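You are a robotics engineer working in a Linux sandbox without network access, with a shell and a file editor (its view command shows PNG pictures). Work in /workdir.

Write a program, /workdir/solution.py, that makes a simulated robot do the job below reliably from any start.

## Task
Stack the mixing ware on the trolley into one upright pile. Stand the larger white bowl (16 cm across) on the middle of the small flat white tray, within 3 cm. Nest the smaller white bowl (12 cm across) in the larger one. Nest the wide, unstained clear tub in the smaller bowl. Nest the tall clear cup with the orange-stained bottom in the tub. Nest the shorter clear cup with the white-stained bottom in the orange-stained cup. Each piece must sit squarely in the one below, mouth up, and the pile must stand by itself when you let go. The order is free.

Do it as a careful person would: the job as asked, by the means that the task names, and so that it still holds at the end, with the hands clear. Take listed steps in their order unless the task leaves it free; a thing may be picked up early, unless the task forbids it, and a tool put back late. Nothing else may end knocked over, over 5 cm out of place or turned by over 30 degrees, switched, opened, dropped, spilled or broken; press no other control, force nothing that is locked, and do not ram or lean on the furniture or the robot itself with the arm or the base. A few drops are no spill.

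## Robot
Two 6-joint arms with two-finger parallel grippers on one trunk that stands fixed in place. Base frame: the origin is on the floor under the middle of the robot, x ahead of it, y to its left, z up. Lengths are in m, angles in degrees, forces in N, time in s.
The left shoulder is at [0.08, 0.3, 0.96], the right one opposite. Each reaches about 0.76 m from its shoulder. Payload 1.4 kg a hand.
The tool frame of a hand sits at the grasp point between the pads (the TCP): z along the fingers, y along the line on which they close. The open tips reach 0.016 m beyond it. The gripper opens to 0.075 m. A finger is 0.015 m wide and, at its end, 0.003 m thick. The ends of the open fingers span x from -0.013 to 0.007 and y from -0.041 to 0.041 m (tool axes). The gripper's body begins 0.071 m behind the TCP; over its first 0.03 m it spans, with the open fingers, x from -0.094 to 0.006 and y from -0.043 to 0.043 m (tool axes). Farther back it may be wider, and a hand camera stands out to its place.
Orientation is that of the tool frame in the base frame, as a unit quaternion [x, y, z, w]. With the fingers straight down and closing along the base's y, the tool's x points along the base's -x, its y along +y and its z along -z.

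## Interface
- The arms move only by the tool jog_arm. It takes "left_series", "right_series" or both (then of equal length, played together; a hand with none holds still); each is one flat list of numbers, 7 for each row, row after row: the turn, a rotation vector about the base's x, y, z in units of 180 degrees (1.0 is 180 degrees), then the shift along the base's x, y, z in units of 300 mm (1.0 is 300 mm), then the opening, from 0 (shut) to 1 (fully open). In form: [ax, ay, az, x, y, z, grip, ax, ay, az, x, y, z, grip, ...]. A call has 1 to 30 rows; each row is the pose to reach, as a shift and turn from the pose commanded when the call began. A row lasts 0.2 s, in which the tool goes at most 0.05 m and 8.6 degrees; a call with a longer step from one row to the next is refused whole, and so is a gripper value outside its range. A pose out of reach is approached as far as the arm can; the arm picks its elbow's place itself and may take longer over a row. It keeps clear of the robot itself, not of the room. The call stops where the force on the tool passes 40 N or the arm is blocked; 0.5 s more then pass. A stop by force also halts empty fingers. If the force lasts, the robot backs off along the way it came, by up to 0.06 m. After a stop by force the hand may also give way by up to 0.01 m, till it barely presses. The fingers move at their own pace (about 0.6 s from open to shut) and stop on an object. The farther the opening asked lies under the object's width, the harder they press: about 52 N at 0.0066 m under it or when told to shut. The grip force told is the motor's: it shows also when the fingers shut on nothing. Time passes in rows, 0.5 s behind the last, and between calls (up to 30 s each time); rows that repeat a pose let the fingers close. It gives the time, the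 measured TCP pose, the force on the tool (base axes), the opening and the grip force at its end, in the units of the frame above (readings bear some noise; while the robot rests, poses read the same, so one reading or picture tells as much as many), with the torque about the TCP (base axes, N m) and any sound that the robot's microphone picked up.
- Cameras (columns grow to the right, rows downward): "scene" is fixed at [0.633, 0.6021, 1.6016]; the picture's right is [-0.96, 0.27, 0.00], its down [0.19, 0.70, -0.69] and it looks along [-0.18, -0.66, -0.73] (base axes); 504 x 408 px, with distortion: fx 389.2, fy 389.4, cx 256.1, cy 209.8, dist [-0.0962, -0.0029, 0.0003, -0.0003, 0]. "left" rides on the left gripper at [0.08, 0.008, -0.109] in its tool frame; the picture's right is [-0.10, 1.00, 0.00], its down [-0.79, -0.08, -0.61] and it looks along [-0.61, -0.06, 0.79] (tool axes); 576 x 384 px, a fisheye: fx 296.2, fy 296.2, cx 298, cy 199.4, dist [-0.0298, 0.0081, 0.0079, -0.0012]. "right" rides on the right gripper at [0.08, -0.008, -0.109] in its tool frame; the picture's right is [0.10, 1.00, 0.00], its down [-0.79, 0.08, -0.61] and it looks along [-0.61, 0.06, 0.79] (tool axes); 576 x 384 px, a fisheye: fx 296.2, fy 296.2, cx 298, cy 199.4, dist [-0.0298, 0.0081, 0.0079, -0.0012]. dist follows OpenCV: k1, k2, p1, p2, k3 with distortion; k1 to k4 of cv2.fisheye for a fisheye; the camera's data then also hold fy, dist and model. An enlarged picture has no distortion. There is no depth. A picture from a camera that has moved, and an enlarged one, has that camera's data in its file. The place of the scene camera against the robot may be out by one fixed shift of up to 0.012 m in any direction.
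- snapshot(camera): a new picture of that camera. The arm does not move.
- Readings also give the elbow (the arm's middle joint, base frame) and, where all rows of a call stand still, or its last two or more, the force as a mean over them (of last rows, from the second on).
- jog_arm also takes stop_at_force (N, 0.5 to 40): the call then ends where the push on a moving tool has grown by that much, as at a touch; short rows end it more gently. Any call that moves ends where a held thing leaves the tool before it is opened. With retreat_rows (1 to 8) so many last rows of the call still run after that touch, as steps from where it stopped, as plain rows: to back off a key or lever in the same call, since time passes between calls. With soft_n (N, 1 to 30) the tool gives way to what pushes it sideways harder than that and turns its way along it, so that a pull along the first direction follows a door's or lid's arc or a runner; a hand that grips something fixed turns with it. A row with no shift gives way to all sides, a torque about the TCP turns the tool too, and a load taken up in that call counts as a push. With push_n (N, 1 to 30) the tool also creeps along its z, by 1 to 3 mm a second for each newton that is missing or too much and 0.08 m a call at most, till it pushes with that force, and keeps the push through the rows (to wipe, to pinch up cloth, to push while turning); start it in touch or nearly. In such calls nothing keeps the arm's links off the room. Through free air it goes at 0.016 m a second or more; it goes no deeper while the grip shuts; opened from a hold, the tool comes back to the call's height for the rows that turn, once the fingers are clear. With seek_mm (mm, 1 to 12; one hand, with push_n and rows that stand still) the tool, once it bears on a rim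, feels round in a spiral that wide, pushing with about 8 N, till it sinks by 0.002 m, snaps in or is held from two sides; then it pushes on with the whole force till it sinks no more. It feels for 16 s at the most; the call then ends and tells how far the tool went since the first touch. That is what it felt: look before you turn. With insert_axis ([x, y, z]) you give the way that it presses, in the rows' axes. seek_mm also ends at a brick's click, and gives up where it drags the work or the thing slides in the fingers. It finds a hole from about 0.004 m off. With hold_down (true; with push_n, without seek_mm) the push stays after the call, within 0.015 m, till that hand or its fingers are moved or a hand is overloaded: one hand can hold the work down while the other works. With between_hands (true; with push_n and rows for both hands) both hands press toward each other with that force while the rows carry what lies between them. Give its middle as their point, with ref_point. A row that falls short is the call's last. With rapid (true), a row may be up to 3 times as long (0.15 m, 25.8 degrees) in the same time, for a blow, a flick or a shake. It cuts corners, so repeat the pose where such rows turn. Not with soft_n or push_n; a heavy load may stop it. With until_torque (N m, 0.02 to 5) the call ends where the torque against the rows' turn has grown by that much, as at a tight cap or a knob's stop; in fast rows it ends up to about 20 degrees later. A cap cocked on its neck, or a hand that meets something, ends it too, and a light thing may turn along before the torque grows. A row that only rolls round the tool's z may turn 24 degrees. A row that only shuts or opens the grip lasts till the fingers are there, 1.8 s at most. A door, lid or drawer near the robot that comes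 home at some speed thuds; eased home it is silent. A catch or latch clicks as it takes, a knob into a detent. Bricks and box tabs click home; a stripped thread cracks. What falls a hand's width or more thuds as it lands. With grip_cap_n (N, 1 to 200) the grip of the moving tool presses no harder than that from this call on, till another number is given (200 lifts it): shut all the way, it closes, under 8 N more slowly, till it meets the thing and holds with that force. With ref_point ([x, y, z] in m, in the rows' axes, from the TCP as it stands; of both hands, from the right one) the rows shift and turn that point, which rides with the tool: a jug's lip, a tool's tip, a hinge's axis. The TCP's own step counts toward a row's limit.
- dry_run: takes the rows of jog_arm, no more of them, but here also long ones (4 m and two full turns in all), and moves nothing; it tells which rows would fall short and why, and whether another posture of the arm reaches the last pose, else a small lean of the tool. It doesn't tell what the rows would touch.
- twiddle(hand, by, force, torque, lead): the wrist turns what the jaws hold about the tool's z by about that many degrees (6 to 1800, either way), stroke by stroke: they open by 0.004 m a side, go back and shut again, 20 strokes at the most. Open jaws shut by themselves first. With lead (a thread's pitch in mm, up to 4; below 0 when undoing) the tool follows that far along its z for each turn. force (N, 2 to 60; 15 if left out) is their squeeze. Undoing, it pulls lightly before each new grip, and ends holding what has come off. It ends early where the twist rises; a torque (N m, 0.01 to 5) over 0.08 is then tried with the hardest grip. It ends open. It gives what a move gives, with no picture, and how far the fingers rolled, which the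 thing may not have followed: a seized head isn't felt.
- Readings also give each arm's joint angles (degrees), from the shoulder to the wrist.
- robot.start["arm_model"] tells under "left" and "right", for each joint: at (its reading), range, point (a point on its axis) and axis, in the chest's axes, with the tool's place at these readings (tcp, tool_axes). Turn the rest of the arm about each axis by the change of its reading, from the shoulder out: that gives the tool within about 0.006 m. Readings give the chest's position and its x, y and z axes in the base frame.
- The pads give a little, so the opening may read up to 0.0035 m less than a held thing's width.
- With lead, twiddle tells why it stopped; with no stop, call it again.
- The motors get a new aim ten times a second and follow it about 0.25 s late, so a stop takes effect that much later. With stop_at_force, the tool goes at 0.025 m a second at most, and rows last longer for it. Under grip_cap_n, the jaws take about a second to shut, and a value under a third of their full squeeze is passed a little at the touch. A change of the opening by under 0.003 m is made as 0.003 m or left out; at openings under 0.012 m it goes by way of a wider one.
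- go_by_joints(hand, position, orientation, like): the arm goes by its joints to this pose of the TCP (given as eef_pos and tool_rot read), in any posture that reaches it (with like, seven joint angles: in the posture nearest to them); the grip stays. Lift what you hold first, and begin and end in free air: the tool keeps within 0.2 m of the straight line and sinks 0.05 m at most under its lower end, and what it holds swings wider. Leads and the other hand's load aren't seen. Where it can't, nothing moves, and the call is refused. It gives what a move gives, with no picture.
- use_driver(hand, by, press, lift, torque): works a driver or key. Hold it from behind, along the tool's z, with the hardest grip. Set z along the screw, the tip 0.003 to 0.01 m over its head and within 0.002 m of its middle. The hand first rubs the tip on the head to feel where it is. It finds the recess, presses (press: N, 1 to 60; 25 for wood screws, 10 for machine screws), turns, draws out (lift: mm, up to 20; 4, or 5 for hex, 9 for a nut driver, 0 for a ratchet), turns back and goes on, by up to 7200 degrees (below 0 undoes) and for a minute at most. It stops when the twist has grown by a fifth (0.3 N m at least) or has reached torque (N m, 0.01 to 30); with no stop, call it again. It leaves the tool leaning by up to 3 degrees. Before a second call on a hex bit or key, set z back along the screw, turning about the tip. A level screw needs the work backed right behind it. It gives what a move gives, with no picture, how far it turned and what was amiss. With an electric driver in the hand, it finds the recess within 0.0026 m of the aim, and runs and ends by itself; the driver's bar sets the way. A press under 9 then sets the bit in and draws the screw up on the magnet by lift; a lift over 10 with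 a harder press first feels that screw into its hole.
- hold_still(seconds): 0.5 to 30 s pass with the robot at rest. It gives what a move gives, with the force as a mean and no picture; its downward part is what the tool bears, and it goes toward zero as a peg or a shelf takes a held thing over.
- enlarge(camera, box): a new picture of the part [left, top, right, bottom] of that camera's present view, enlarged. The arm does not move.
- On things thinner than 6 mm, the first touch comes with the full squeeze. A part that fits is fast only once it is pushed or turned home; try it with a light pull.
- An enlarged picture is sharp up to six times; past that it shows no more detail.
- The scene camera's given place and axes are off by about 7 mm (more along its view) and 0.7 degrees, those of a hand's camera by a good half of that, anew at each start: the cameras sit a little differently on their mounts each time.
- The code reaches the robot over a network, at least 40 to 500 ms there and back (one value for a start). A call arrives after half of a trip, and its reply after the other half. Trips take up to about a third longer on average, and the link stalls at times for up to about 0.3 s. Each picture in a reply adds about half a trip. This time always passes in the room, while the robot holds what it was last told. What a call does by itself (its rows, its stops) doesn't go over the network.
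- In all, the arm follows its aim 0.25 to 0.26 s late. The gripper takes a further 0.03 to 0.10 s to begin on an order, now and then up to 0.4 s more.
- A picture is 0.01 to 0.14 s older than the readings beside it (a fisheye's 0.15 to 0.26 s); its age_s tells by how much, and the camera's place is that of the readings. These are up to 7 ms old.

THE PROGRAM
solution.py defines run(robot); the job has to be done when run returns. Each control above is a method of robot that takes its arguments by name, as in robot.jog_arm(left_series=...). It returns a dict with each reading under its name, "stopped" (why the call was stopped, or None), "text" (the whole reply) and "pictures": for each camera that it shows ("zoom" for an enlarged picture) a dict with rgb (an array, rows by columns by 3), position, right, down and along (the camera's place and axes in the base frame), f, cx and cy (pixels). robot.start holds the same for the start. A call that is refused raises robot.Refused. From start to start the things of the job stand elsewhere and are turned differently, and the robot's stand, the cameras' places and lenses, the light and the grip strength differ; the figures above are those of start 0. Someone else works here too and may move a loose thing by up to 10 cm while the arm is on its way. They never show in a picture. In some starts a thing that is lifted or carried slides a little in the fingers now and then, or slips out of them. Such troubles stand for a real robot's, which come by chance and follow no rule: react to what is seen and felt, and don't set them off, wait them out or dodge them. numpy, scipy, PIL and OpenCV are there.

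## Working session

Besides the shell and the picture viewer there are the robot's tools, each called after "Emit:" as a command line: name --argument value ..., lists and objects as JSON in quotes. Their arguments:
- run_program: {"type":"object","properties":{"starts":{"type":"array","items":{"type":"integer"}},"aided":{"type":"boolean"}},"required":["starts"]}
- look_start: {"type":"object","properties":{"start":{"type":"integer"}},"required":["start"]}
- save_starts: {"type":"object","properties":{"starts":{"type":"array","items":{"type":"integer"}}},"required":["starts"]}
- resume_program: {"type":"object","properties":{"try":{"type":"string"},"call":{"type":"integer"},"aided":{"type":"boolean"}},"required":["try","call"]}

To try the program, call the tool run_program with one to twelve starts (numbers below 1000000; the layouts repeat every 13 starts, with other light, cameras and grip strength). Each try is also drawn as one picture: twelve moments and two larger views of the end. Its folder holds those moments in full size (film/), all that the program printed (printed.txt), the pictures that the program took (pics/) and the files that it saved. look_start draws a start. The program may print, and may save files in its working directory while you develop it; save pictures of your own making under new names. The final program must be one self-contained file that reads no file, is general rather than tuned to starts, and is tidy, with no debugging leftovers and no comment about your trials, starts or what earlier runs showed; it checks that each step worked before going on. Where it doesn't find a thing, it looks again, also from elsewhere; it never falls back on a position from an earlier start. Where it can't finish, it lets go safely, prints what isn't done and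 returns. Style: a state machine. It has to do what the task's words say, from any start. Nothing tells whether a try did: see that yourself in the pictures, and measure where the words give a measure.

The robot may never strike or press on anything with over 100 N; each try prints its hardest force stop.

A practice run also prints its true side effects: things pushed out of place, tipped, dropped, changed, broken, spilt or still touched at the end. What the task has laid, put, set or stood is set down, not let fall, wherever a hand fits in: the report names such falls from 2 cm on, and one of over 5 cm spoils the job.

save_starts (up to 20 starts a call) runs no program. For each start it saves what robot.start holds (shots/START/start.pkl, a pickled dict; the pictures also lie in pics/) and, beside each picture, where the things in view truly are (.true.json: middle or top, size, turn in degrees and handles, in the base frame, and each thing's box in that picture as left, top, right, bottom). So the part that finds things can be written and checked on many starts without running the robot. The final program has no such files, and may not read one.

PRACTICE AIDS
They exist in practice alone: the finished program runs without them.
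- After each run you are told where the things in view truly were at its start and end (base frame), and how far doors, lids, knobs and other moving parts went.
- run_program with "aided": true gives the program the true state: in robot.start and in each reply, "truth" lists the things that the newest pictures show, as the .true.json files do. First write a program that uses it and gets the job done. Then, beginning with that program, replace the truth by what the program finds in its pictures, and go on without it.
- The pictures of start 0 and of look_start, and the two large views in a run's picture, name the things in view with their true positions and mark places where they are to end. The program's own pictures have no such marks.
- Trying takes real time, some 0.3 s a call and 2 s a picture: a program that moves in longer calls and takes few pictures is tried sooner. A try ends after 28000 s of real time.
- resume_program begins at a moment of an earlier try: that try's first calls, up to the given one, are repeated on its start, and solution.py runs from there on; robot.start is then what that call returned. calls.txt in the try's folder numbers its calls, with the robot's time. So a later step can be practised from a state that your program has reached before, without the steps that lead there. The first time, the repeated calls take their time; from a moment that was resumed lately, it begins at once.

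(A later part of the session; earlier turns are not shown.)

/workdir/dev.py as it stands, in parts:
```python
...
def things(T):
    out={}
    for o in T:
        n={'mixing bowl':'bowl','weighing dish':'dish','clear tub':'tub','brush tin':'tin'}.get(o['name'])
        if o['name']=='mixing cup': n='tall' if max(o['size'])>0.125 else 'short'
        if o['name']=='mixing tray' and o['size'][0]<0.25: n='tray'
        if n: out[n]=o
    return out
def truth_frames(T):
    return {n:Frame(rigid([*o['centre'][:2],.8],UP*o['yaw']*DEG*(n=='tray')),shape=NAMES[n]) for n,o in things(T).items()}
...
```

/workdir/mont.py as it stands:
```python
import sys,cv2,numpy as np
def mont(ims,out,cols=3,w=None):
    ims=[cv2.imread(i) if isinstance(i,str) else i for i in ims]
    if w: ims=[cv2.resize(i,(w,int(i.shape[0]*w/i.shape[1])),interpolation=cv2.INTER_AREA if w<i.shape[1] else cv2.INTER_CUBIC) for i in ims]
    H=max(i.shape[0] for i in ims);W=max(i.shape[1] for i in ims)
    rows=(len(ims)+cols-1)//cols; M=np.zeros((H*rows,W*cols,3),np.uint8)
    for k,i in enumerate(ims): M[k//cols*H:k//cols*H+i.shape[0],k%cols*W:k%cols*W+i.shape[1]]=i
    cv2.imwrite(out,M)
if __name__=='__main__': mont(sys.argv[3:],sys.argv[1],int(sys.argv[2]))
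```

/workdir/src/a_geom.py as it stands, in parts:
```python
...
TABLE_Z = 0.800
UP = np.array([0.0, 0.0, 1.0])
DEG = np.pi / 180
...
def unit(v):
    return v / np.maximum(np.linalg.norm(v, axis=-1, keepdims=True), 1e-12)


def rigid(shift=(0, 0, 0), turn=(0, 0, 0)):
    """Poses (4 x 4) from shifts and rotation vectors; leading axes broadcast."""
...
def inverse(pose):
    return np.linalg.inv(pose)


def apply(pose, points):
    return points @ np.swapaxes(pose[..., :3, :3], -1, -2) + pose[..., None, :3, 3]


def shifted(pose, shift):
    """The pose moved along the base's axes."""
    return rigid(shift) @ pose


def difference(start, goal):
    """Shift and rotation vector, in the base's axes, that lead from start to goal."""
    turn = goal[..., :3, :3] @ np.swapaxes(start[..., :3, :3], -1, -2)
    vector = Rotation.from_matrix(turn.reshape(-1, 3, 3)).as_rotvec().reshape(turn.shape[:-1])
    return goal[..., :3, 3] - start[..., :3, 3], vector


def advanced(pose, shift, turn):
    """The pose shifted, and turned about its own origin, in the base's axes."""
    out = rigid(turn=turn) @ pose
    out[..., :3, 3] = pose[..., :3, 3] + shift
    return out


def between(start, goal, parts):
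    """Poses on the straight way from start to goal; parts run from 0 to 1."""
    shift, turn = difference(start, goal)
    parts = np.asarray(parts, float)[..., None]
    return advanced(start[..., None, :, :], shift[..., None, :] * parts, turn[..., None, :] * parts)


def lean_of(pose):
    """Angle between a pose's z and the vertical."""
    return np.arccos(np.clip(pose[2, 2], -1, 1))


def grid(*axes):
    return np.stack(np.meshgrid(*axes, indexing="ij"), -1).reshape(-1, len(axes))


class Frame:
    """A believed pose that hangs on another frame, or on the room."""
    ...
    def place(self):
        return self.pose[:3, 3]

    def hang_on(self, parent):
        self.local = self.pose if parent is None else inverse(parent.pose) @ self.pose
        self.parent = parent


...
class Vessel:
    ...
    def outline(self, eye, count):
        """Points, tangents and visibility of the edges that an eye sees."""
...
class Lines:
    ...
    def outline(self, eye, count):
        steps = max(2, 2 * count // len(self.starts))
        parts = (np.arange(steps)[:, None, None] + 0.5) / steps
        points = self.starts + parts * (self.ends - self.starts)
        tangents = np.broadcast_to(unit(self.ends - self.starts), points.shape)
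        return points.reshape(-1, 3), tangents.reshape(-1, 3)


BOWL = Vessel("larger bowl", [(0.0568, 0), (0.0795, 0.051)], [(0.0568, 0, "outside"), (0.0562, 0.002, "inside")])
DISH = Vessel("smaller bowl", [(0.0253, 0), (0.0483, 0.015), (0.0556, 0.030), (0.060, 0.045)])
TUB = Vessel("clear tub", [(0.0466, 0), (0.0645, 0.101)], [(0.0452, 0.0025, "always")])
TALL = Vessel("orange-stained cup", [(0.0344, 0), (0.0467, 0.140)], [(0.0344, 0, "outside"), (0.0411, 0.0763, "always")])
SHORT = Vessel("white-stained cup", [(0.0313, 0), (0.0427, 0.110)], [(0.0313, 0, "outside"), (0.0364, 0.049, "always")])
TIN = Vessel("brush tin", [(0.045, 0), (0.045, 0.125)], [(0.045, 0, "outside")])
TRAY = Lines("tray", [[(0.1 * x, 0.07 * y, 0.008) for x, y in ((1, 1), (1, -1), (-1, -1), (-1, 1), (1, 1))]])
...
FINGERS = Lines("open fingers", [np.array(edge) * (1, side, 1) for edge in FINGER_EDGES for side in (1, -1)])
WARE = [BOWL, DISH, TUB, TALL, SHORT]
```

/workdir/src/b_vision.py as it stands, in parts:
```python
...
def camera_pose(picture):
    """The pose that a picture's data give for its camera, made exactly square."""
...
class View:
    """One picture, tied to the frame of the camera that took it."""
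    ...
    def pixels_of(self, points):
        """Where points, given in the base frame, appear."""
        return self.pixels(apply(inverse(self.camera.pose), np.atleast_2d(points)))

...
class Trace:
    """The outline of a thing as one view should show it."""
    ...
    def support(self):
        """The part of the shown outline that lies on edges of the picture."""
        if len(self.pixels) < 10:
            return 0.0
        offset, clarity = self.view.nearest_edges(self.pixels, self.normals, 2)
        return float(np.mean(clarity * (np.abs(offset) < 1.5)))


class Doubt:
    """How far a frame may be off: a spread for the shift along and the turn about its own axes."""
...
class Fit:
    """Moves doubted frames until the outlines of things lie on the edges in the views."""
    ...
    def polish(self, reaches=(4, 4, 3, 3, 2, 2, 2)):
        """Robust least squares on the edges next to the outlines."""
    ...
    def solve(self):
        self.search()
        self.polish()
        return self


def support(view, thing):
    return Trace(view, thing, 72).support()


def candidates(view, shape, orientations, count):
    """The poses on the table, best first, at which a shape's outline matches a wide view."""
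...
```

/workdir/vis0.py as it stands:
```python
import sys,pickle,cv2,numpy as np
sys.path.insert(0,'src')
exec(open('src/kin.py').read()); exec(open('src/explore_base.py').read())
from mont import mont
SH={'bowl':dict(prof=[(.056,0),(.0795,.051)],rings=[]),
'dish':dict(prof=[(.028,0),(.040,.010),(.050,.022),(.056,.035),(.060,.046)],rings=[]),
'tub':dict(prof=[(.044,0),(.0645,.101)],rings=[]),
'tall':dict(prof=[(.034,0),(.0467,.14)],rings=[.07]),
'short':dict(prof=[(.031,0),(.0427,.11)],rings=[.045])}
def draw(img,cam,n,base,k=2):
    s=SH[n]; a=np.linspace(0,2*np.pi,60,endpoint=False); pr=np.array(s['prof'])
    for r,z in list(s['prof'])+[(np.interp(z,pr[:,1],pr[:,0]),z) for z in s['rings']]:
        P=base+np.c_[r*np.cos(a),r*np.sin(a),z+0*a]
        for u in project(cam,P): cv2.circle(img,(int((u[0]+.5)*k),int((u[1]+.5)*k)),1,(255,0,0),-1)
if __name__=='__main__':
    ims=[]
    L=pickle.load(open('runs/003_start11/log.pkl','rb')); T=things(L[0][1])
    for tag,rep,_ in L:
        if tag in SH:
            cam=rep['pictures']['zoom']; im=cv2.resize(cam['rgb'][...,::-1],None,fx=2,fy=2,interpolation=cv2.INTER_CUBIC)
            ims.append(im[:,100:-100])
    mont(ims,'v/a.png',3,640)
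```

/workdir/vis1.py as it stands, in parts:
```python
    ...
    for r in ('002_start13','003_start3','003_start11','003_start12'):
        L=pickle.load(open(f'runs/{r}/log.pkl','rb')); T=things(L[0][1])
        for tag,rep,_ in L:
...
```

```bash
cd /workdir; cat > src/c_plan.py <<'E'
# ---------------------------------------------------------------- planning

# Balls (x, y, z, radius) in the tool's frame that cover the fingers, then the gripper and its camera.
FINGER_BALLS = np.array([(x, side * y, z, r) for side in (1, -1)
                         for x, y, z, r in ((0, 0.020, 0.008, 0.008), (-0.010, 0.022, -0.015, 0.015))])
HAND_BALLS = np.array([(x, side * y, z, r) for side in (1, -1)
                       for x, y, z, r in ((-0.025, 0.026, -0.048, 0.024), (-0.015, 0.034, -0.085, 0.026),
                                          (-0.070, 0.034, -0.085, 0.026))]
                      + [(-0.044, 0, -0.125, 0.040), (-0.044, 0, -0.167, 0.040),
                         (0.035, 0, -0.118, 0.014), (0.060, 0, -0.115, 0.014), (0.085, 0, -0.113, 0.020)])
WRIST = np.array([-0.044, 0.0, -0.1665])
UPPER_ARM, FOREARM, WRIST_LINK = 0.264, 0.2522, 0.074
CLUTTER_Z = TABLE_Z + 0.025


def posture(side, poses):
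    """For tool poses: the strain on the arm (infinite beyond its limits) and balls that cover its links."""
    tool_x, tool_z = poses[..., :3, 0], poses[..., :3, 2]
    wrist = apply(poses, WRIST[None])[..., 0, :]
    root = np.array([0.06, 0.3 * side, 0.96])
    out = unit((wrist - root) * (1, 1, 0))
    shoulder = root + 0.02 * out
    swing = np.arcsin(np.clip((tool_z * np.cross(UP, out)).sum(-1), -1, 1))
    pitch = np.arctan2((tool_z * out).sum(-1), -tool_z[..., 2])
    sin, cos = np.sin(pitch)[..., None], np.cos(pitch)[..., None]
    front = out * cos + UP * sin
    roll = np.arctan2(-(np.cross(front, tool_x) * tool_z).sum(-1), -(front * tool_x).sum(-1))
    knuckle = wrist - WRIST_LINK * (out * sin - UP * cos)
    span = np.linalg.norm(knuckle - shoulder, axis=-1)
    bend = np.arccos(np.clip((span ** 2 - UPPER_ARM ** 2 - FOREARM ** 2) / (2 * UPPER_ARM * FOREARM), -1, 1))
    lift = (np.arctan2(((knuckle - shoulder) * out).sum(-1), (knuckle - shoulder)[..., 2])
            - np.arctan2(FOREARM * np.sin(bend), UPPER_ARM + FOREARM * np.cos(bend)))
    elbow = shoulder + UPPER_ARM * (out * np.sin(lift)[..., None] + UP * np.cos(lift)[..., None])
    strain = 0.0
    for value, easy, limit in ((span, 0.485, 0.5125), (bend / DEG, 135, 155), (np.abs(roll) / DEG, 95, 115),
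                               (np.abs(swing) / DEG, 45, 80), (180 - (pitch + lift + bend) / DEG, 86, 100),
                               (np.abs(pitch) / DEG, 70, 95), (-poses[..., 0, 3], -0.24, -0.19)):
        used = np.maximum(value - easy, 0) / (limit - easy)
        strain = strain + np.where(used > 1, np.inf, used ** 2)
    centres = np.stack([wrist + 0.045 * front, knuckle] + [knuckle + part * (elbow - knuckle) for part in (0.25, 0.5, 0.75, 1)], -2)
    return strain, centres, np.array([0.036, 0.046, 0.04, 0.04, 0.04, 0.05])


def posts_of(things):
    """Obstacles as upright cones: x, y, lower z, upper z, lower radius, upper radius."""
    posts = []
    for thing in things:
        shape, (x, y, z) = thing.shape, thing.place
        if shape is TRAY:
            continue
        if lean_of(thing.pose) < 15 * DEG:
            x, y, _ = apply(thing.pose, 1.5 * shape.middle[None])[0]
            posts.append((x, y, z, z + shape.height, 0.7 * shape.radius, shape.radius))
        else:
            x, y, _ = apply(thing.pose, shape.middle[None])[0]
            posts.append((x, y, TABLE_Z, hull_of(thing, None)[:, 2].max(), shape.extent, shape.extent))
        if shape is TIN:
            posts.append((x, y, z + 0.11, z + 0.222, 0.045, 0.088))
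    return np.array(posts).reshape(-1, 6)


def hull_of(thing, frame):
    """Points on the outside of a vessel, in another frame or in the base's."""
    angles = np.arange(10) * np.pi / 5
    shape = thing.shape
    points = np.vstack([np.stack([shape.curve(z) * np.cos(angles), shape.curve(z) * np.sin(angles), np.full(10, z)], -1)
                        for z in np.linspace(0, shape.height, 3)])
    return apply(thing.pose if frame is None else inverse(frame.pose) @ thing.pose, points)


def gap_to(posts, centres, radii):
    """The least distance between balls (..., n, 3) and posts."""
    gap = np.full(centres.shape[:-2], np.inf)
    for x, y, low, high, below, above in posts:
        radius = below + (above - below) * np.clip((centres[..., 2] - low) / (high - low), 0, 1)
        aside = np.hypot(centres[..., 0] - x, centres[..., 1] - y) - radius
        over = centres[..., 2] - high
        distance = np.where(over > 0, np.hypot(np.maximum(aside, 0), over), np.maximum(aside, over))
        gap = np.minimum(gap, (distance - radii).min(-1))
    return gap


def judge(arm, poses, posts, touched=(), load=None):
    """Strain and clearance at tool poses.  Only the fingers and the load may come near the touched posts."""
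    strain, links, radii = posture(arm.side, arm.as_read(poses))
    body = np.concatenate([apply(poses, HAND_BALLS[:, :3]), links], -2)
    radii = np.r_[HAND_BALLS[:, 3], radii]
    gap = np.minimum(gap_to(posts, body, radii), gap_to(touched, body, radii) + 0.015)
    gap = np.minimum(gap, (body[..., 2] - radii).min(-1) - CLUTTER_Z + 0.01)
    gap = np.minimum(gap, gap_to(posts, apply(poses, FINGER_BALLS[:, :3]), FINGER_BALLS[:, 3]))
    if load is not None:
        gap = np.minimum(gap, gap_to(posts, apply(poses, load), 0.0))
    return strain, gap


def crowding(gap):
    return (np.maximum(0.04 - gap, 0) / 0.02) ** 2


def hidden_part(arm, poses, points, eye):
    """The part of some points that the arm, at each tool pose, hides from an eye."""
    _, links, radii = posture(arm.side, arm.as_read(poses))
    balls = np.concatenate([apply(poses, HAND_BALLS[:, :3]), links], -2) - eye
    radii = np.r_[HAND_BALLS[:, 3], radii]
    along = balls @ unit(points - eye).T
    miss = (balls ** 2).sum(-1)[..., None] - along ** 2
    return ((miss < radii[:, None] ** 2) & (along < np.linalg.norm(points - eye, axis=-1))).any(-2).mean(-1)


def pinch_poses(shape, depth):
    """Tool poses, in a vessel's frame, that pinch its rim so deep; and how awkward each is.

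    The fingers lie flat on the wall and are slanted along it.  Their wedge is
    even about the way down at a slant of some 20 degrees.
    """
    sign, slant = grid([1, -1], np.arange(-15, 56, 5) * DEG).T[..., None]
    flare = np.arctan(shape.slope(shape.height - depth / 2))
    down = -np.array([np.sin(flare), 0, np.cos(flare)])
    y = sign * np.array([np.cos(flare), 0, -np.sin(flare)])
    level = np.cross(y, down)
    x, z = level * np.cos(slant) + down * np.sin(slant), down * np.cos(slant) - level * np.sin(slant)
    tip = 0.006 * np.abs(np.sin(slant)) + 0.0155 * np.cos(slant)
    rim = np.array([shape.radius - 0.0015, 0, shape.height])
    poses = rigid(rim + (depth - tip) * down - level * (((-0.002 * x + 0.008 * z) * level).sum(-1, keepdims=True)))
    poses[:, :3, :3] = np.stack([x, y, z], -1)
    return poses, ((slant[:, 0] / DEG - 18) / 30) ** 2


def wall_up(thing, point):
    """The way up a vessel's wall at its rim, next to a point."""
    out = unit(apply(inverse(thing.pose), point[None])[0] * (1, 1, 0))
    return thing.pose[:3, :3] @ unit(UP + thing.shape.slope(thing.shape.height - 0.01) * out)


def find_route(arm, goal, posts, load=None):
    """Tool poses that lead to the goal clear of the posts, or None."""
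    start = arm.tool.pose
    random = np.random.default_rng(0)
    parts = np.sort(random.uniform(0, 1, (500, 3)), axis=1)
    parts[::2, 0], parts[::3, 2] = 0, 1
    detour = random.uniform(-1, 1, (500, 1, 3)) * 0.7 + random.uniform(-1, 1, (500, 3, 3)) * 0.4
    detour = (detour * (0.10, 0.10, 0.11) + UP * 0.08) * np.linspace(0, 1.4, 500)[:, None, None]
    corners = shifted(between(start, goal, parts.ravel()).reshape(500, 3, 4, 4), detour)
    corners = np.concatenate([np.broadcast_to(start, (500, 1, 4, 4)), corners, np.broadcast_to(goal, (500, 1, 4, 4))], 1)
    poses = between(corners[:, :-1], corners[:, 1:], np.linspace(0, 1, 9)).reshape(500, -1, 4, 4)
    strain, gap = judge(arm, poses, posts, load=load)
    lowest = apply(poses, FINGER_BALLS[:, :3] if load is None else load)[..., 2].min(-1)
    gap = np.minimum(gap, lowest - CLUTTER_Z + 0.025)
    strain[:, :2] = np.minimum(strain[:, :2], 2)
    steps = np.linalg.norm(np.diff(poses[..., :3, 3], axis=1), axis=-1) + 1e-3
    cost = (steps * (1 + 3 * crowding(gap[:, 1:]) + strain[:, 1:])).sum(1)
    cost[gap.min(1) < min(0.012, gap[0, 0], gap[0, -1]) - 0.004] = np.inf
    return corners[cost.argmin(), 1:] if np.isfinite(cost.min()) else None


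E
cat > src/d_rig.py <<'E'
# --------------------------------------------------------------- the robot

FULL_OPENING = 0.075


class Arm:
    """One arm: its last reading, its last command and where its tool is believed to be."""

    def __init__(self, name, side, reply):
        self.name, self.side = name, side
        self.read = self.aim = self.reading(reply)
        self.tool = Frame(self.read.copy())
        self.camera = Frame(inverse(self.read) @ camera_pose(reply["pictures"][name]), self.tool)
        self.opening = FULL_OPENING
        self.home = rigid((0.26, 0.30 * side, 1.11), UP * -15 * DEG * side) @ rigid(turn=(0, 148 * DEG, 0))

    def reading(self, reply):
        return rigid(reply[self.name + "_eef_pos"], Rotation.from_quat(reply[self.name + "_tool_rot"]).as_rotvec())

    def note(self, reply):
        read = self.reading(reply)
        self.tool.local = advanced(self.tool.local, *difference(self.read, read))
        self.read = read
        if reply["stopped"] or any(key.startswith(self.name + " hand out of reach") for key in reply):
            self.aim = read

    def as_read(self, poses):
        """What the readings would be with the tool truly at these poses."""
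        out = poses.copy()
        out[..., :3, :3] = poses[..., :3, :3] @ self.tool.pose[:3, :3].T @ self.read[:3, :3]
        out[..., :3, 3] += self.read[:3, 3] - self.tool.place
        return out

    def is_home(self):
        return np.linalg.norm(self.tool.place - self.home[:3, 3]) < 0.04


class Rig:
    """Moves the arms and takes pictures."""

    def __init__(self, robot):
        self.robot = robot
        self.arms = [Arm("left", 1, robot.start), Arm("right", -1, robot.start)]
        self.scene = Frame(camera_pose(robot.start["pictures"]["scene"]))
        self.overview = View(robot.start["pictures"]["scene"], self.scene)

    def look_wide(self):
        self.overview = View(self.robot.snapshot(camera="scene")["pictures"]["scene"], self.scene)
        return self.overview

    def look_from(self, arm):
        return View(self.robot.snapshot(camera=arm.name)["pictures"][arm.name], arm.camera)

    def look_at(self, things, margin=0.02):
        """An enlarged scene picture of some things."""
        points = np.vstack([apply(t.pose, t.shape.outline(apply(inverse(t.pose), self.scene.place[None])[0], 24)[0])
                            for t in things])
        pixels = self.overview.pixels_of(points)
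        margin *= self.overview.picture["f"] / np.linalg.norm(points.mean(0) - self.scene.place)
        size = self.overview.size
        low = np.clip(pixels.min(0) - margin, 0, size - 70)
        high = np.clip(pixels.max(0) + margin, low + 70, size)
        reply = self.robot.enlarge(camera="scene", box=[int(value) for value in (*low, *high)])
        return View(reply["pictures"]["zoom"], self.scene)

    def play(self, courses, **options):
        """Commands each arm's poses, one to a row.  Tells why that stopped early, if it did."""
        for first in range(0, len(next(iter(courses.values()))), 30):
            series = {}
            for arm, poses in courses.items():
                poses = poses[first:first + 30]
                shift, turn = difference(arm.aim, poses)
                grip = np.full(len(poses), arm.opening / FULL_OPENING)
                series[arm.name + "_series"] = np.column_stack([turn / np.pi, shift / 0.3, grip]).ravel().tolist()
                arm.aim = poses[-1]
            reply = self.robot.jog_arm(**series, **options)
            for arm in courses:
                arm.note(reply)
            if reply["stopped"]:
                return reply["stopped"]
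        return None

    def follow(self, arm, corners, step=0.035):
        """Goes through tool poses, at most a step to a row."""
        poses = [arm.aim]
        for corner in arm.as_read(np.array(corners)):
            shift, turn = difference(poses[-1], corner)
            rows = np.ceil(max(np.linalg.norm(shift) / step, np.linalg.norm(turn) / (7 * DEG), 1))
            poses.extend(between(poses[-1], corner, np.arange(1, rows + 1) / rows))
        return self.play({arm: np.array(poses[1:] + poses[-1:])})

    def nudge(self, arm, goal, step=0.012):
        """A short move that allows for the way the tool now trails its command."""
        return self.follow(arm, [advanced(goal, *difference(arm.read, arm.aim))], step)

    def settle(self, arm, goal, within=0.0015):
        """Nudges until the tool rests at the goal."""
        for _ in range(5):
            shift, turn = difference(arm.tool.pose, goal)
            if np.linalg.norm(shift) < within and np.linalg.norm(turn) < 1 * DEG:
                break
            stopped = self.nudge(arm, goal)
            if stopped:
                return stopped
        return None

    def set_opening(self, arm, opening, **options):
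        arm.opening = opening
        return self.play({arm: np.array([arm.aim] * 2)}, **options)


E
cat > src/e_job.py <<'E'
# ----------------------------------------------------------------- the job

# For each piece: how deep it is pinched, and how far its foot rests above the foot of the thing below.
PINCH_DEPTH = {BOWL: 0.022, DISH: 0.019, TUB: 0.022, TALL: 0.022, SHORT: 0.013}
SEAT_HEIGHT = {BOWL: 0.012, DISH: 0.004, TUB: 0.024, TALL: 0.004, SHORT: 0.044}
TURNS = rigid(turn=UP * np.arange(0, 360, 10)[:, None] * DEG)
STAND_OFF = 0.045


def top_of(thing):
    return thing.place[2] + (0.012 if thing.shape is TRAY else thing.shape.height)


class Job:
    def __init__(self, robot):
        self.rig = Rig(robot)
        self.things = {shape: Frame(shape=shape) for shape in [TRAY, *WARE, TIN]}
        self.level = 0
        self.arm = None

    @property
    def piece(self):
        return self.things[WARE[self.level]]

    @property
    def base(self):
        return self.things[([TRAY] + WARE)[self.level]]

    def posts(self, without=()):
        return posts_of([thing for thing in self.things.values() if thing not in without])

    def seat(self):
        return rigid(apply(self.base.pose, UP[None] * SEAT_HEIGHT[self.piece.shape])[0])

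    def run(self):
        state = self.wake
        while state:
            state = state()

    def wake(self):
        rig = self.rig
        courses = {}
        for arm in rig.arms:
            view = View(rig.robot.start["pictures"][arm.name], arm.camera)
            Fit([(view, Frame(parent=arm.tool, shape=FINGERS))], [Doubt(arm.camera, 0.003, 0.3 * DEG)]).solve()
            mount = rigid(arm.camera.local[:3, 3])
            raised = shifted(arm.read @ mount, UP * 0.035)
            tilted = advanced(raised, UP * 0.125, np.array([0, -42 * DEG, 0]))
            course = np.vstack([between(arm.read @ mount, raised, [0.5, 1]), between(raised, tilted, np.arange(1, 8) / 7)]) @ inverse(mount)
            courses[arm] = np.vstack([course, between(course[-1], arm.home, np.minimum(np.arange(1, 12) / 10, 1))])
        rig.play(courses)
        return self.survey

    def survey(self):
        rig = self.rig
        wide = rig.look_wide()
        sights = []
        for shape, thing in self.things.items():
            best = (0, None, None)
            for _, pose in candidates(wide, shape, rigid(turn=UP * np.arange(0, 180, 9)[:, None] * DEG) if shape is TRAY else [np.eye(4)], 3):
                thing.local = pose
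                view = rig.look_at([thing], 0.03)
                Fit([(view, thing)], [Doubt(thing, 0.008, (DEG, DEG, 5 * DEG * (shape is TRAY)))]).solve()
                best = max(best, (support(view, thing), thing.local, view), key=lambda b: b[0])
                if best[0] > 0.6:
                    break
            thing.local = best[1]
            sights.append((best[2], thing))
        doubts = [Doubt(rig.scene, 0.01, 0.6 * DEG)]
        for _, thing in sights:
            yaw = np.arctan2(thing.pose[1, 0], thing.pose[0, 0])
            ray = thing.place - rig.scene.place
            thing.local = rigid(thing.place + ray * (TABLE_Z - thing.place[2]) / ray[2], UP * yaw)
            doubts.append(Doubt(thing, (0.05, 0.05, 0), (0, 0, 2 * DEG * (thing.shape is TRAY))))
        Fit(sights, doubts).polish((6, 5, 4, 3, 3, 2, 2, 2))
        for arm in rig.arms:
            self.sight_hand(arm, 0.012, 3 * DEG)
        return self.choose

    def sight_hand(self, arm, shift, turn):
        view = self.rig.look_from(arm)
        sights = [(view, thing) for thing in self.things.values() if thing.parent is None]
        Fit(sights, [Doubt(arm.tool, shift, turn)]).solve()
        return view

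    def placing_cost(self, arm, poses):
        """Cost of tool poses that seat the piece."""
        piece, base = self.piece, self.base
        seat = self.seat()
        rise = top_of(base) - seat[2, 3] + 0.025
        pile = [self.things[shape] for shape in WARE[:self.level]]
        cost = 0
        for height in (0, rise, rise + 0.02):
            strain, gap = judge(arm, shifted(poses, UP * height), self.posts([piece, *pile]), posts_of(pile))
            cost = cost + (strain + crowding(gap) + np.where(gap < 0.008, np.inf, 0)) / 2
        return cost + 4 * hidden_part(arm, poses, hull_of(Frame(seat, shape=piece.shape), None), self.rig.scene.place)

    def choose(self):
        piece = self.piece
        pinches, awkward = pinch_poses(piece.shape, PINCH_DEPTH[piece.shape])
        around = TURNS[:, None] @ pinches
        back = TURNS[:, :3, :3] @ wall_up(Frame(shape=piece.shape), pinches[0, :3, 3]) @ piece.pose[:3, :3].T
        options = []
        for arm in self.rig.arms:
            poses = piece.pose @ around
            cost = awkward + self.placing_cost(arm, self.seat() @ around).min(0)
            for way in (0, STAND_OFF * back[:, None], UP * 0.025):
                strain, gap = judge(arm, shifted(poses, way + np.zeros(3)), self.posts([piece]), posts_of([piece]))
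                cost = cost + (strain + crowding(gap) + np.where(gap < 0.008, np.inf, 0)) / 2
            best = np.unravel_index(cost.argmin(), cost.shape)
            options.append((cost[best], arm, around[best]))
        self.cost, self.arm, self.pinch = min(options, key=lambda option: option[0])
        return self.approach

    def stand_off(self, distance=STAND_OFF):
        pose = self.piece.pose @ self.pinch
        return shifted(pose, distance * wall_up(self.piece, pose[:3, 3]))

    def approach(self):
        rig, arm = self.rig, self.arm
        arm.opening = 0.036
        rig.follow(arm, find_route(arm, self.stand_off(), self.posts()), 0.045)
        self.sight_hand(arm, 0.008, 1.5 * DEG)
        rig.settle(arm, self.stand_off(0.035), 0.003)
        return self.grasp

    def grasp(self):
        rig, arm = self.rig, self.arm
        rig.nudge(arm, self.stand_off(0.004))
        self.sight_hand(arm, 0.003, 0.7 * DEG)
        rig.settle(arm, self.stand_off(0))
        rig.set_opening(arm, 0.0)
        self.piece.hang_on(arm.tool)
        return self.lift

    def sight_load(self, shift, turn):
        piece = self.piece
        view = self.rig.look_from(self.arm)
        Fit([(view, piece)], [Doubt(piece, shift, turn, self.pinch[:3, 3])]).solve()
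        return view

    def lift(self):
        rig, arm = self.rig, self.arm
        rig.nudge(arm, shifted(arm.tool.pose, UP * 0.03))
        self.sight_load(0.003, np.array([5, 5, 8]) * DEG)
        return self.carry

    def carry(self):
        rig, arm, piece = self.rig, self.arm, self.piece
        poses = self.seat() @ TURNS @ inverse(piece.local)
        turn = np.linalg.norm(difference(arm.tool.pose, poses)[1], axis=-1)
        cost = self.placing_cost(arm, poses) + 0.3 * turn ** 2
        self.turn = TURNS[cost.argmin()]
        self.rise = top_of(self.base) - self.seat()[2, 3] + 0.025
        goal = shifted(poses[cost.argmin()], UP * self.rise)
        rig.follow(arm, find_route(arm, goal, self.posts([piece]), hull_of(piece, arm.tool)), 0.03)
        return self.lower

    def over_seat(self, height):
        return shifted(self.seat() @ self.turn @ inverse(self.piece.local), UP * height)

    def watch(self, shift, turn):
        rig, arm, piece = self.rig, self.arm, self.piece
        self.sight_load(0.001, 1.5 * DEG)
        view = rig.look_at([piece, self.base])
        Fit([(view, piece)], [Doubt(arm.tool, shift, turn)]).solve()

    def lower(self):
        rig, arm = self.rig, self.arm
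        self.watch(0.007, 2 * DEG)
        rig.settle(arm, self.over_seat(self.rise - 0.012), 0.002)
        self.watch(0.002, 0.7 * DEG)
        for height in ([self.rise / 2] if self.rise > 0.09 else []) + [0.012]:
            rig.nudge(arm, self.over_seat(height))
            self.watch(0.002, 0.7 * DEG)
        rig.settle(arm, self.over_seat(0.001))
        self.watch(0.0015, 0.5 * DEG)
        return self.release

    def release(self):
        rig, arm, piece = self.rig, self.arm, self.piece
        piece.hang_on(None)
        rig.set_opening(arm, 0.016)
        rig.nudge(arm, shifted(arm.tool.pose, STAND_OFF * wall_up(piece, arm.tool.place)))
        rig.follow(arm, find_route(arm, arm.home, self.posts()), 0.045)
        view = rig.look_at([piece], 0.03)
        Fit([(view, piece)], [Doubt(piece, (0.004, 0.004, 0.015 if piece.shape is SHORT else 0.004), (3 * DEG, 3 * DEG, 0), piece.shape.middle)]).solve()
        self.level += 1
        return self.choose if self.level < len(WARE) else None


def run(robot):
    Job(robot).run()
E
cat > src/z_dev.py <<'E'


# ======================= DEV HOOKS (not in the final file) =======================
import pickle as _pk, time as _time, traceback as _tb
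np.set_printoptions(precision=1, suppress=True, linewidth=170)
_SH={'bowl':BOWL,'dish':DISH,'tub':TUB,'tall':TALL,'short':SHORT,'tray':TRAY,'tin':TIN}
_NM={v:k for k,v in _SH.items()}; _NM[FINGERS]='fingers'
_LOG=[]; _TRUTH={}; _OUT=open('dev.txt','w'); _PICS=[]; _ST={'job':None,'n':0,'state':''}
def _say(*a): print(*a,file=_OUT,flush=True)
def _truth(rep):
    for o in rep.get('truth') or []:
        n={'mixing bowl':'bowl','weighing dish':'dish','clear tub':'tub','brush tin':'tin'}.get(o['name'])
        if o['name']=='mixing cup': n='tall' if max(o['size'])>0.125 else 'short'
        if o['name']=='mixing tray' and o['size'][0]<0.25: n='tray'
        if n: _TRUTH[n]=o
class _Proxy:
    def __init__(s,r): s._r=r; s.start=r.start; s.Refused=r.Refused; _LOG.append(('start',{},r.start)); _truth(r.start)
    def __getattr__(s,k):
        f=getattr(s._r,k)
        def g(**kw):
            rep=f(**kw); _ST['n']+=1; _LOG.append((k,kw,rep)); _truth(rep)
            for p in rep.get('pictures',{}).values(): p['n']=_ST['n']
            if k=='jog_arm':
                for a in _ST['job'].rig.arms:
                    if a.name+'_series' in kw:
                        sh,tu=difference(a.aim,a.reading(rep))
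                        _say('   #%d t%.1f jog %s rows %d'%(_ST['n'],rep['time'],a.name[0],len(kw[a.name+'_series'])//7),np.array(rep[a.name+'_eef_pos'])*1e3,'lag',sh*1e3,'%.1f'%np.degrees(np.linalg.norm(tu)),'F',rep[a.name+'_contact_force'],'w %.4f %.0f'%(rep[a.name+'_grip_width'],rep[a.name+'_gripper_force']),rep['stopped'] or '',*[v for kk,v in rep.items() if 'out of reach' in kk or 'sound' in kk or 'hear' in kk])
            return rep
        return g
def _desc(t):
    n=_NM[t.shape]; c=apply(t.pose,t.shape.middle[None]*(t.shape is not TRAY))[0]
    s='%s %s lean %.1f'%(n,c*1e3,np.degrees(lean_of(t.pose)))
    if n in _TRUTH: s+=' (true %s tilt %s err %s)'%(np.array(_TRUTH[n]['centre'])*1e3,_TRUTH[n]['tilt'],(c-_TRUTH[n]['centre'])*1e3)
    return s
_polish=Fit.polish
def _polish2(self,*a,**k):
    r=_polish(self,*a,**k)
    sup=[]
    for v,t in self.sights:
        tr=Trace(v,t,72)
        if len(tr.pixels)>=10: sup.append('%s %.2f/%.1f'%(_NM[t.shape],tr.support(),tr.share))
    d=self.doubts[0]; who=_NM.get(d.frame.shape,'cam/tool'); x=np.zeros(6); x[d.open]=self.values[:d.open.sum()]
    v=self.sights[0][0]
    _say('   #%s fit %s in %s'%(v.picture.get('n',0),who,'scene' if v.camera.parent is None else 'hand'),x[:3]*1e3,np.degrees(x[3:]),' '.join(sup),'|',_desc(self.sights[0][1]) if len(self.sights)==1 and self.sights[0][1].shape is not FINGERS else '')
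    _PICS.append((v.picture.get('n',0),_ST['state'],[Trace(w,t,72).pixels.astype(np.float32) for w,t in self.sights if w is v],[(_NM[t.shape],t.pose.copy()) for w,t in self.sights if w is v],v.camera.pose.copy(),v.picture))
    return r
Fit.polish=_polish2
def _wrap(name):
    f=getattr(Job,name)
    def g(self,*a,**k):
        _ST['state']=name; _say('==',name,'level',self.level)
        r=f(self,*a,**k)
        if name=='choose' and r==self.approach:
            P=self.piece.pose@self.pinch; _say('   arm',self.arm.name,'cost %.2f'%self.cost,'at',P[:3,3]*1e3,'z',(P[:3,2]*100).round(),'x',(P[:3,0]*100).round())
        if name in('survey','release','inspect'):
            for t in self.things.values(): _say('     ',_desc(t))
        return r
    g.__name__=name; setattr(Job,name,g)
for _n in _STATES: _wrap(_n)
_init=Job.__init__
def _init2(self,robot): _ST['job']=self; _init(self,robot)
Job.__init__=_init2
_run=run
def run(robot):
    t0=_time.process_time()
    try: _run(_Proxy(robot))
    except Exception: _say(_tb.format_exc()); print('CRASH',_tb.format_exc()[-300:])
    _say('cpu',_time.process_time()-t0)
    _pk.dump((_LOG,_PICS),open('log.pkl','wb'))
E
cat > build.sh <<'E'
#!/bin/bash
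cd /workdir
cat src/a_geom.py src/b_vision.py src/c_plan.py src/d_rig.py src/e_job.py > solution.py
if [ "$1" != final ]; then
  echo "_STATES=[n for n in 'wake survey inspect choose approach grasp lift carry lower release recover withdraw'.split() if hasattr(Job,n)]" >> solution.py
  cat src/z_dev.py >> solution.py
fi
python3 -m py_compile solution.py
E
chmod +x build.sh; ./build.sh; mv src/explore_base.py src/kin.py old/; mv vis0.py vis1.py t_hand.py t_kin.py old/
cat > t_plan.py <<'E'
from dev import *
class R: pass
for i in [0,1,2,3,4,5,6,7,8,9,11,12]:
    r=R(); r.start=pickle.load(open(f'shots/{i}/start.pkl','rb')); j=Job(r)
    T=truth_frames(json.load(open(f'shots/{i}/pics/000_scene.true.json'))['things'])
    for n,f in T.items(): j.things[f.shape].local=f.local
    out=str(i); t0=time.time()
    for j.level in range(5):
        for a in j.rig.arms: a.read=a.home.copy(); a.tool.local=a.home.copy()
        j.choose(); a=j.arm; P=j.piece.pose@j.pinch
        r1=find_route(a,j.stand_off(),j.posts())
        a.read=shifted(P,UP*.03); a.tool.local=a.read.copy(); j.piece.local=shifted(j.piece.local,UP*.03); j.piece.hang_on(a.tool)
        poses=j.seat()@TURNS@inverse(j.piece.local); c=j.placing_cost(a,poses); g=shifted(poses[c.argmin()],UP*(top_of(j.base)-j.seat()[2,3]+.025))
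        r2=find_route(a,g,j.posts([j.piece]),hull_of(j.piece,a.tool))
        out+=' | %s %.1f t%2.0f s%2.0f %s%s'%(a.name[0],j.cost,np.degrees(np.arccos(-P[2,2])),np.degrees(np.arcsin(-P[2,0])),'+-'[r1 is None],'+-'[r2 is None])
        j.piece.parent=None; j.piece.local=j.seat()
    print(out,'%.1fs'%(time.time()-t0))
E
python3 t_plan.py
```

```text
0 | l 1.1 t50 s40 ++ | l 0.0 t24 s19 ++ | r 0.0 t22 s20 ++ | r 0.8 t45 s45 ++ | l 1.2 t50 s50 ++ 2.1s
1 | l 0.0 t31 s18 ++ | l 0.0 t24 s19 ++ | r 0.0 t22 s20 ++ | r 0.9 t45 s45 ++ | l 1.1 t50 s50 ++ 2.1s
2 | l 0.0 t31 s18 ++ | l 0.0 t24 s19 ++ | r 0.0 t22 s20 ++ | r 0.4 t35 s35 ++ | l 1.1 t50 s50 ++ 2.2s
3 | l 0.7 t46 s36 ++ | l 0.0 t24 s19 ++ | r 0.0 t22 s20 ++ | r 0.8 t45 s45 ++ | l 1.1 t50 s50 ++ 2.2s
4 | l 0.0 t31 s18 ++ | l 0.0 t20 s15 ++ | l 0.0 t22 s20 ++ | r 0.7 t40 s40 ++ | l 0.4 t35 s35 ++ 2.2s
5 | l 0.0 t31 s18 ++ | l 0.0 t24 s19 ++ | r 0.0 t22 s20 ++ | r 0.4 t30 s30 ++ | l 1.0 t45 s45 ++ 2.1s
6 | l 0.3 t38 s27 ++ | l 0.1 t28 s24 ++ | l 0.1 t27 s25 ++ | r 1.5 t50 s50 ++ | l 1.5 t55 s55 ++ 2.1s
7 | l 1.2 t50 s40 ++ | l 0.0 t24 s19 ++ | r 0.1 t27 s25 ++ | r 1.2 t50 s50 ++ | l 1.2 t50 s50 ++ 2.4s
8 | l 0.4 t42 s32 ++ | l 0.0 t24 s19 ++ | r 0.0 t22 s20 ++ | r 0.8 t45 s45 ++ | l 0.8 t45 s45 ++ 2.2s
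9 | l 0.0 t31 s18 ++ | l 0.0 t24 s19 ++ | r 0.1 t27 s25 ++ | r 1.2 t50 s50 ++ | l 0.5 t40 s40 ++ 2.2s
11 | l 0.6 t46 s36 ++ | l 0.0 t24 s19 ++ | r 0.0 t22 s20 ++ | r 1.0 t45 s45 ++ | l 1.6 t55 s55 ++ 2.4s
12 | l 0.0 t31 s18 ++ | l 0.1 t24 s19 ++ | l 0.0 t22 s20 ++ | r 1.3 t50 s50 ++ | l 0.5 t40 s40 ++ 2.4s
```

```bash
cd /workdir
cat > ov.py <<'E'
"""ov.py RUN n1 n2 ... : overlays of the fits made in those pictures -> v/a.png"""
from dev import *
L,P=pickle.load(open(glob.glob(f'runs/{sys.argv[1]}*')[0]+'/log.pkl','rb')); ims=[]
for n in map(int,sys.argv[2:]):
    hits=[p for p in P if p[0]==n]
    pic=hits[0][5] if hits else list(L[n][2]['pictures'].values())[0]
    im=np.ascontiguousarray(pic['rgb'][...,::-1]); im=cv2.resize(im,None,fx=1.1,fy=1.1,interpolation=cv2.INTER_CUBIC)
    last={}
    for h in hits:
        for px,(nm,_) in zip(h[2],h[3]): last[nm]=px
    for j,px in enumerate(last.values()):
        for u in px[::2]: cv2.circle(im,(int((u[0]+.5)*1.1),int((u[1]+.5)*1.1)),1,[(255,0,0),(0,0,255),(0,160,0),(255,0,255)][j%4],-1)
    cv2.putText(im,f'{n} '+(hits[0][1] if hits else ''),(4,16),0,.5,(0,255,255),1); ims.append(im)
mont(ims,'v/a.png',3)
E
```

```text
(no output)
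```

Emit:
run_program --starts '[1]' --aided true

```text
start 1: the program ran to its end; ended at 91 s after 89 calls; force stops 0; side effects: none; picture: runs/004_start1/film.png
truly, at the start (base frame, m): mixing bowl middle [0.67, 0.038, 0.826], turned 84.0 degrees; mixing tray middle [0.48, 0.0, 0.806], turned 90.0 degrees; weighing dish middle [0.47, 0.2, 0.823], turned 90.0 degrees; clear tub middle [0.47, -0.18, 0.85], turned 90.0 degrees; mixing cup middle [0.629, -0.13, 0.87], turned -31.0 degrees; mixing cup middle [0.685, 0.205, 0.855], turned -35.0 degrees; flat brush middle [0.367, -0.376, 0.805], turned 94.0 degrees; round brush middle [0.432, 0.331, 0.906], turned -94.0 degrees; flat brush middle [0.411, 0.336, 0.912], turned -96.0 degrees; flat brush middle [0.422, 0.338, 0.896], turned -95.0 degrees; paint tube middle [0.498, -0.284, 0.812], turned 173.0 degrees; flat brush middle [0.443, 0.336, 0.898], turned -93.0 degrees; flat brush middle [0.454, 0.335, 0.905], turned -92.0 degrees; paint tube middle [0.5, -0.364, 0.812], turned -171.0 degrees; brush tin middle [0.434, 0.353, 0.862], turned 90.0 degrees; paint tube middle [0.532, -0.442, 0.812], turned -173.0 degrees
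truly, at the end (base frame, m): mixing bowl middle [0.48, -0.001, 0.838], turned 84.0 degrees; mixing tray middle [0.48, 0.0, 0.806], turned 90.0 degrees; weighing dish middle [0.48, -0.001, 0.839], turned 94.0 degrees; clear tub middle [0.52, -0.196, 0.85], turned 90.0 degrees; mixing cup middle [0.629, -0.13, 0.87], turned -31.0 degrees; mixing cup middle [0.685, 0.205, 0.855], turned -35.0 degrees; paint tube middle [0.498, -0.284, 0.812], turned 173.0 degrees; paint tube middle [0.5, -0.364, 0.812], turned -171.0 degrees; flat brush middle [0.411, 0.336, 0.912], turned -96.0 degrees; paint rag middle [0.768, -0.114, 0.805], its own corners [[0.776, -0.209, 0.832], [0.699, -0.128, 0.801], [0.744, -0.002, 0.801], [0.876, -0.091, 0.801]], 92% lying open; round brush middle [0.433, 0.338, 0.91], turned -94.0 degrees; flat brush middle [0.422, 0.338, 0.896], turned -95.0 degrees; flat brush middle [0.367, -0.376, 0.805], turned 94.0 degrees; paint tube middle [0.774, -0.275, 0.816], turned -168.0 degrees; paint tube middle [0.532, -0.442, 0.812], turned -173.0 degrees; flat brush middle [0.443, 0.337, 0.898], turned -93.0 degrees
CRASH             ~~~~~~~~~~~^^^^^^^^^^^^^^^^^^^
  File "solution.py", line 608, in as_read
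    out[..., :3, :3] = poses[..., :3, :3] @ self.tool.pose[:3, :3].T @ self.read[:3, :3]
                       ~~~~~^^^^^^^^^^^^^
IndexError: too many indices for array: array is 0-dimensional, but 2 were indexed
```

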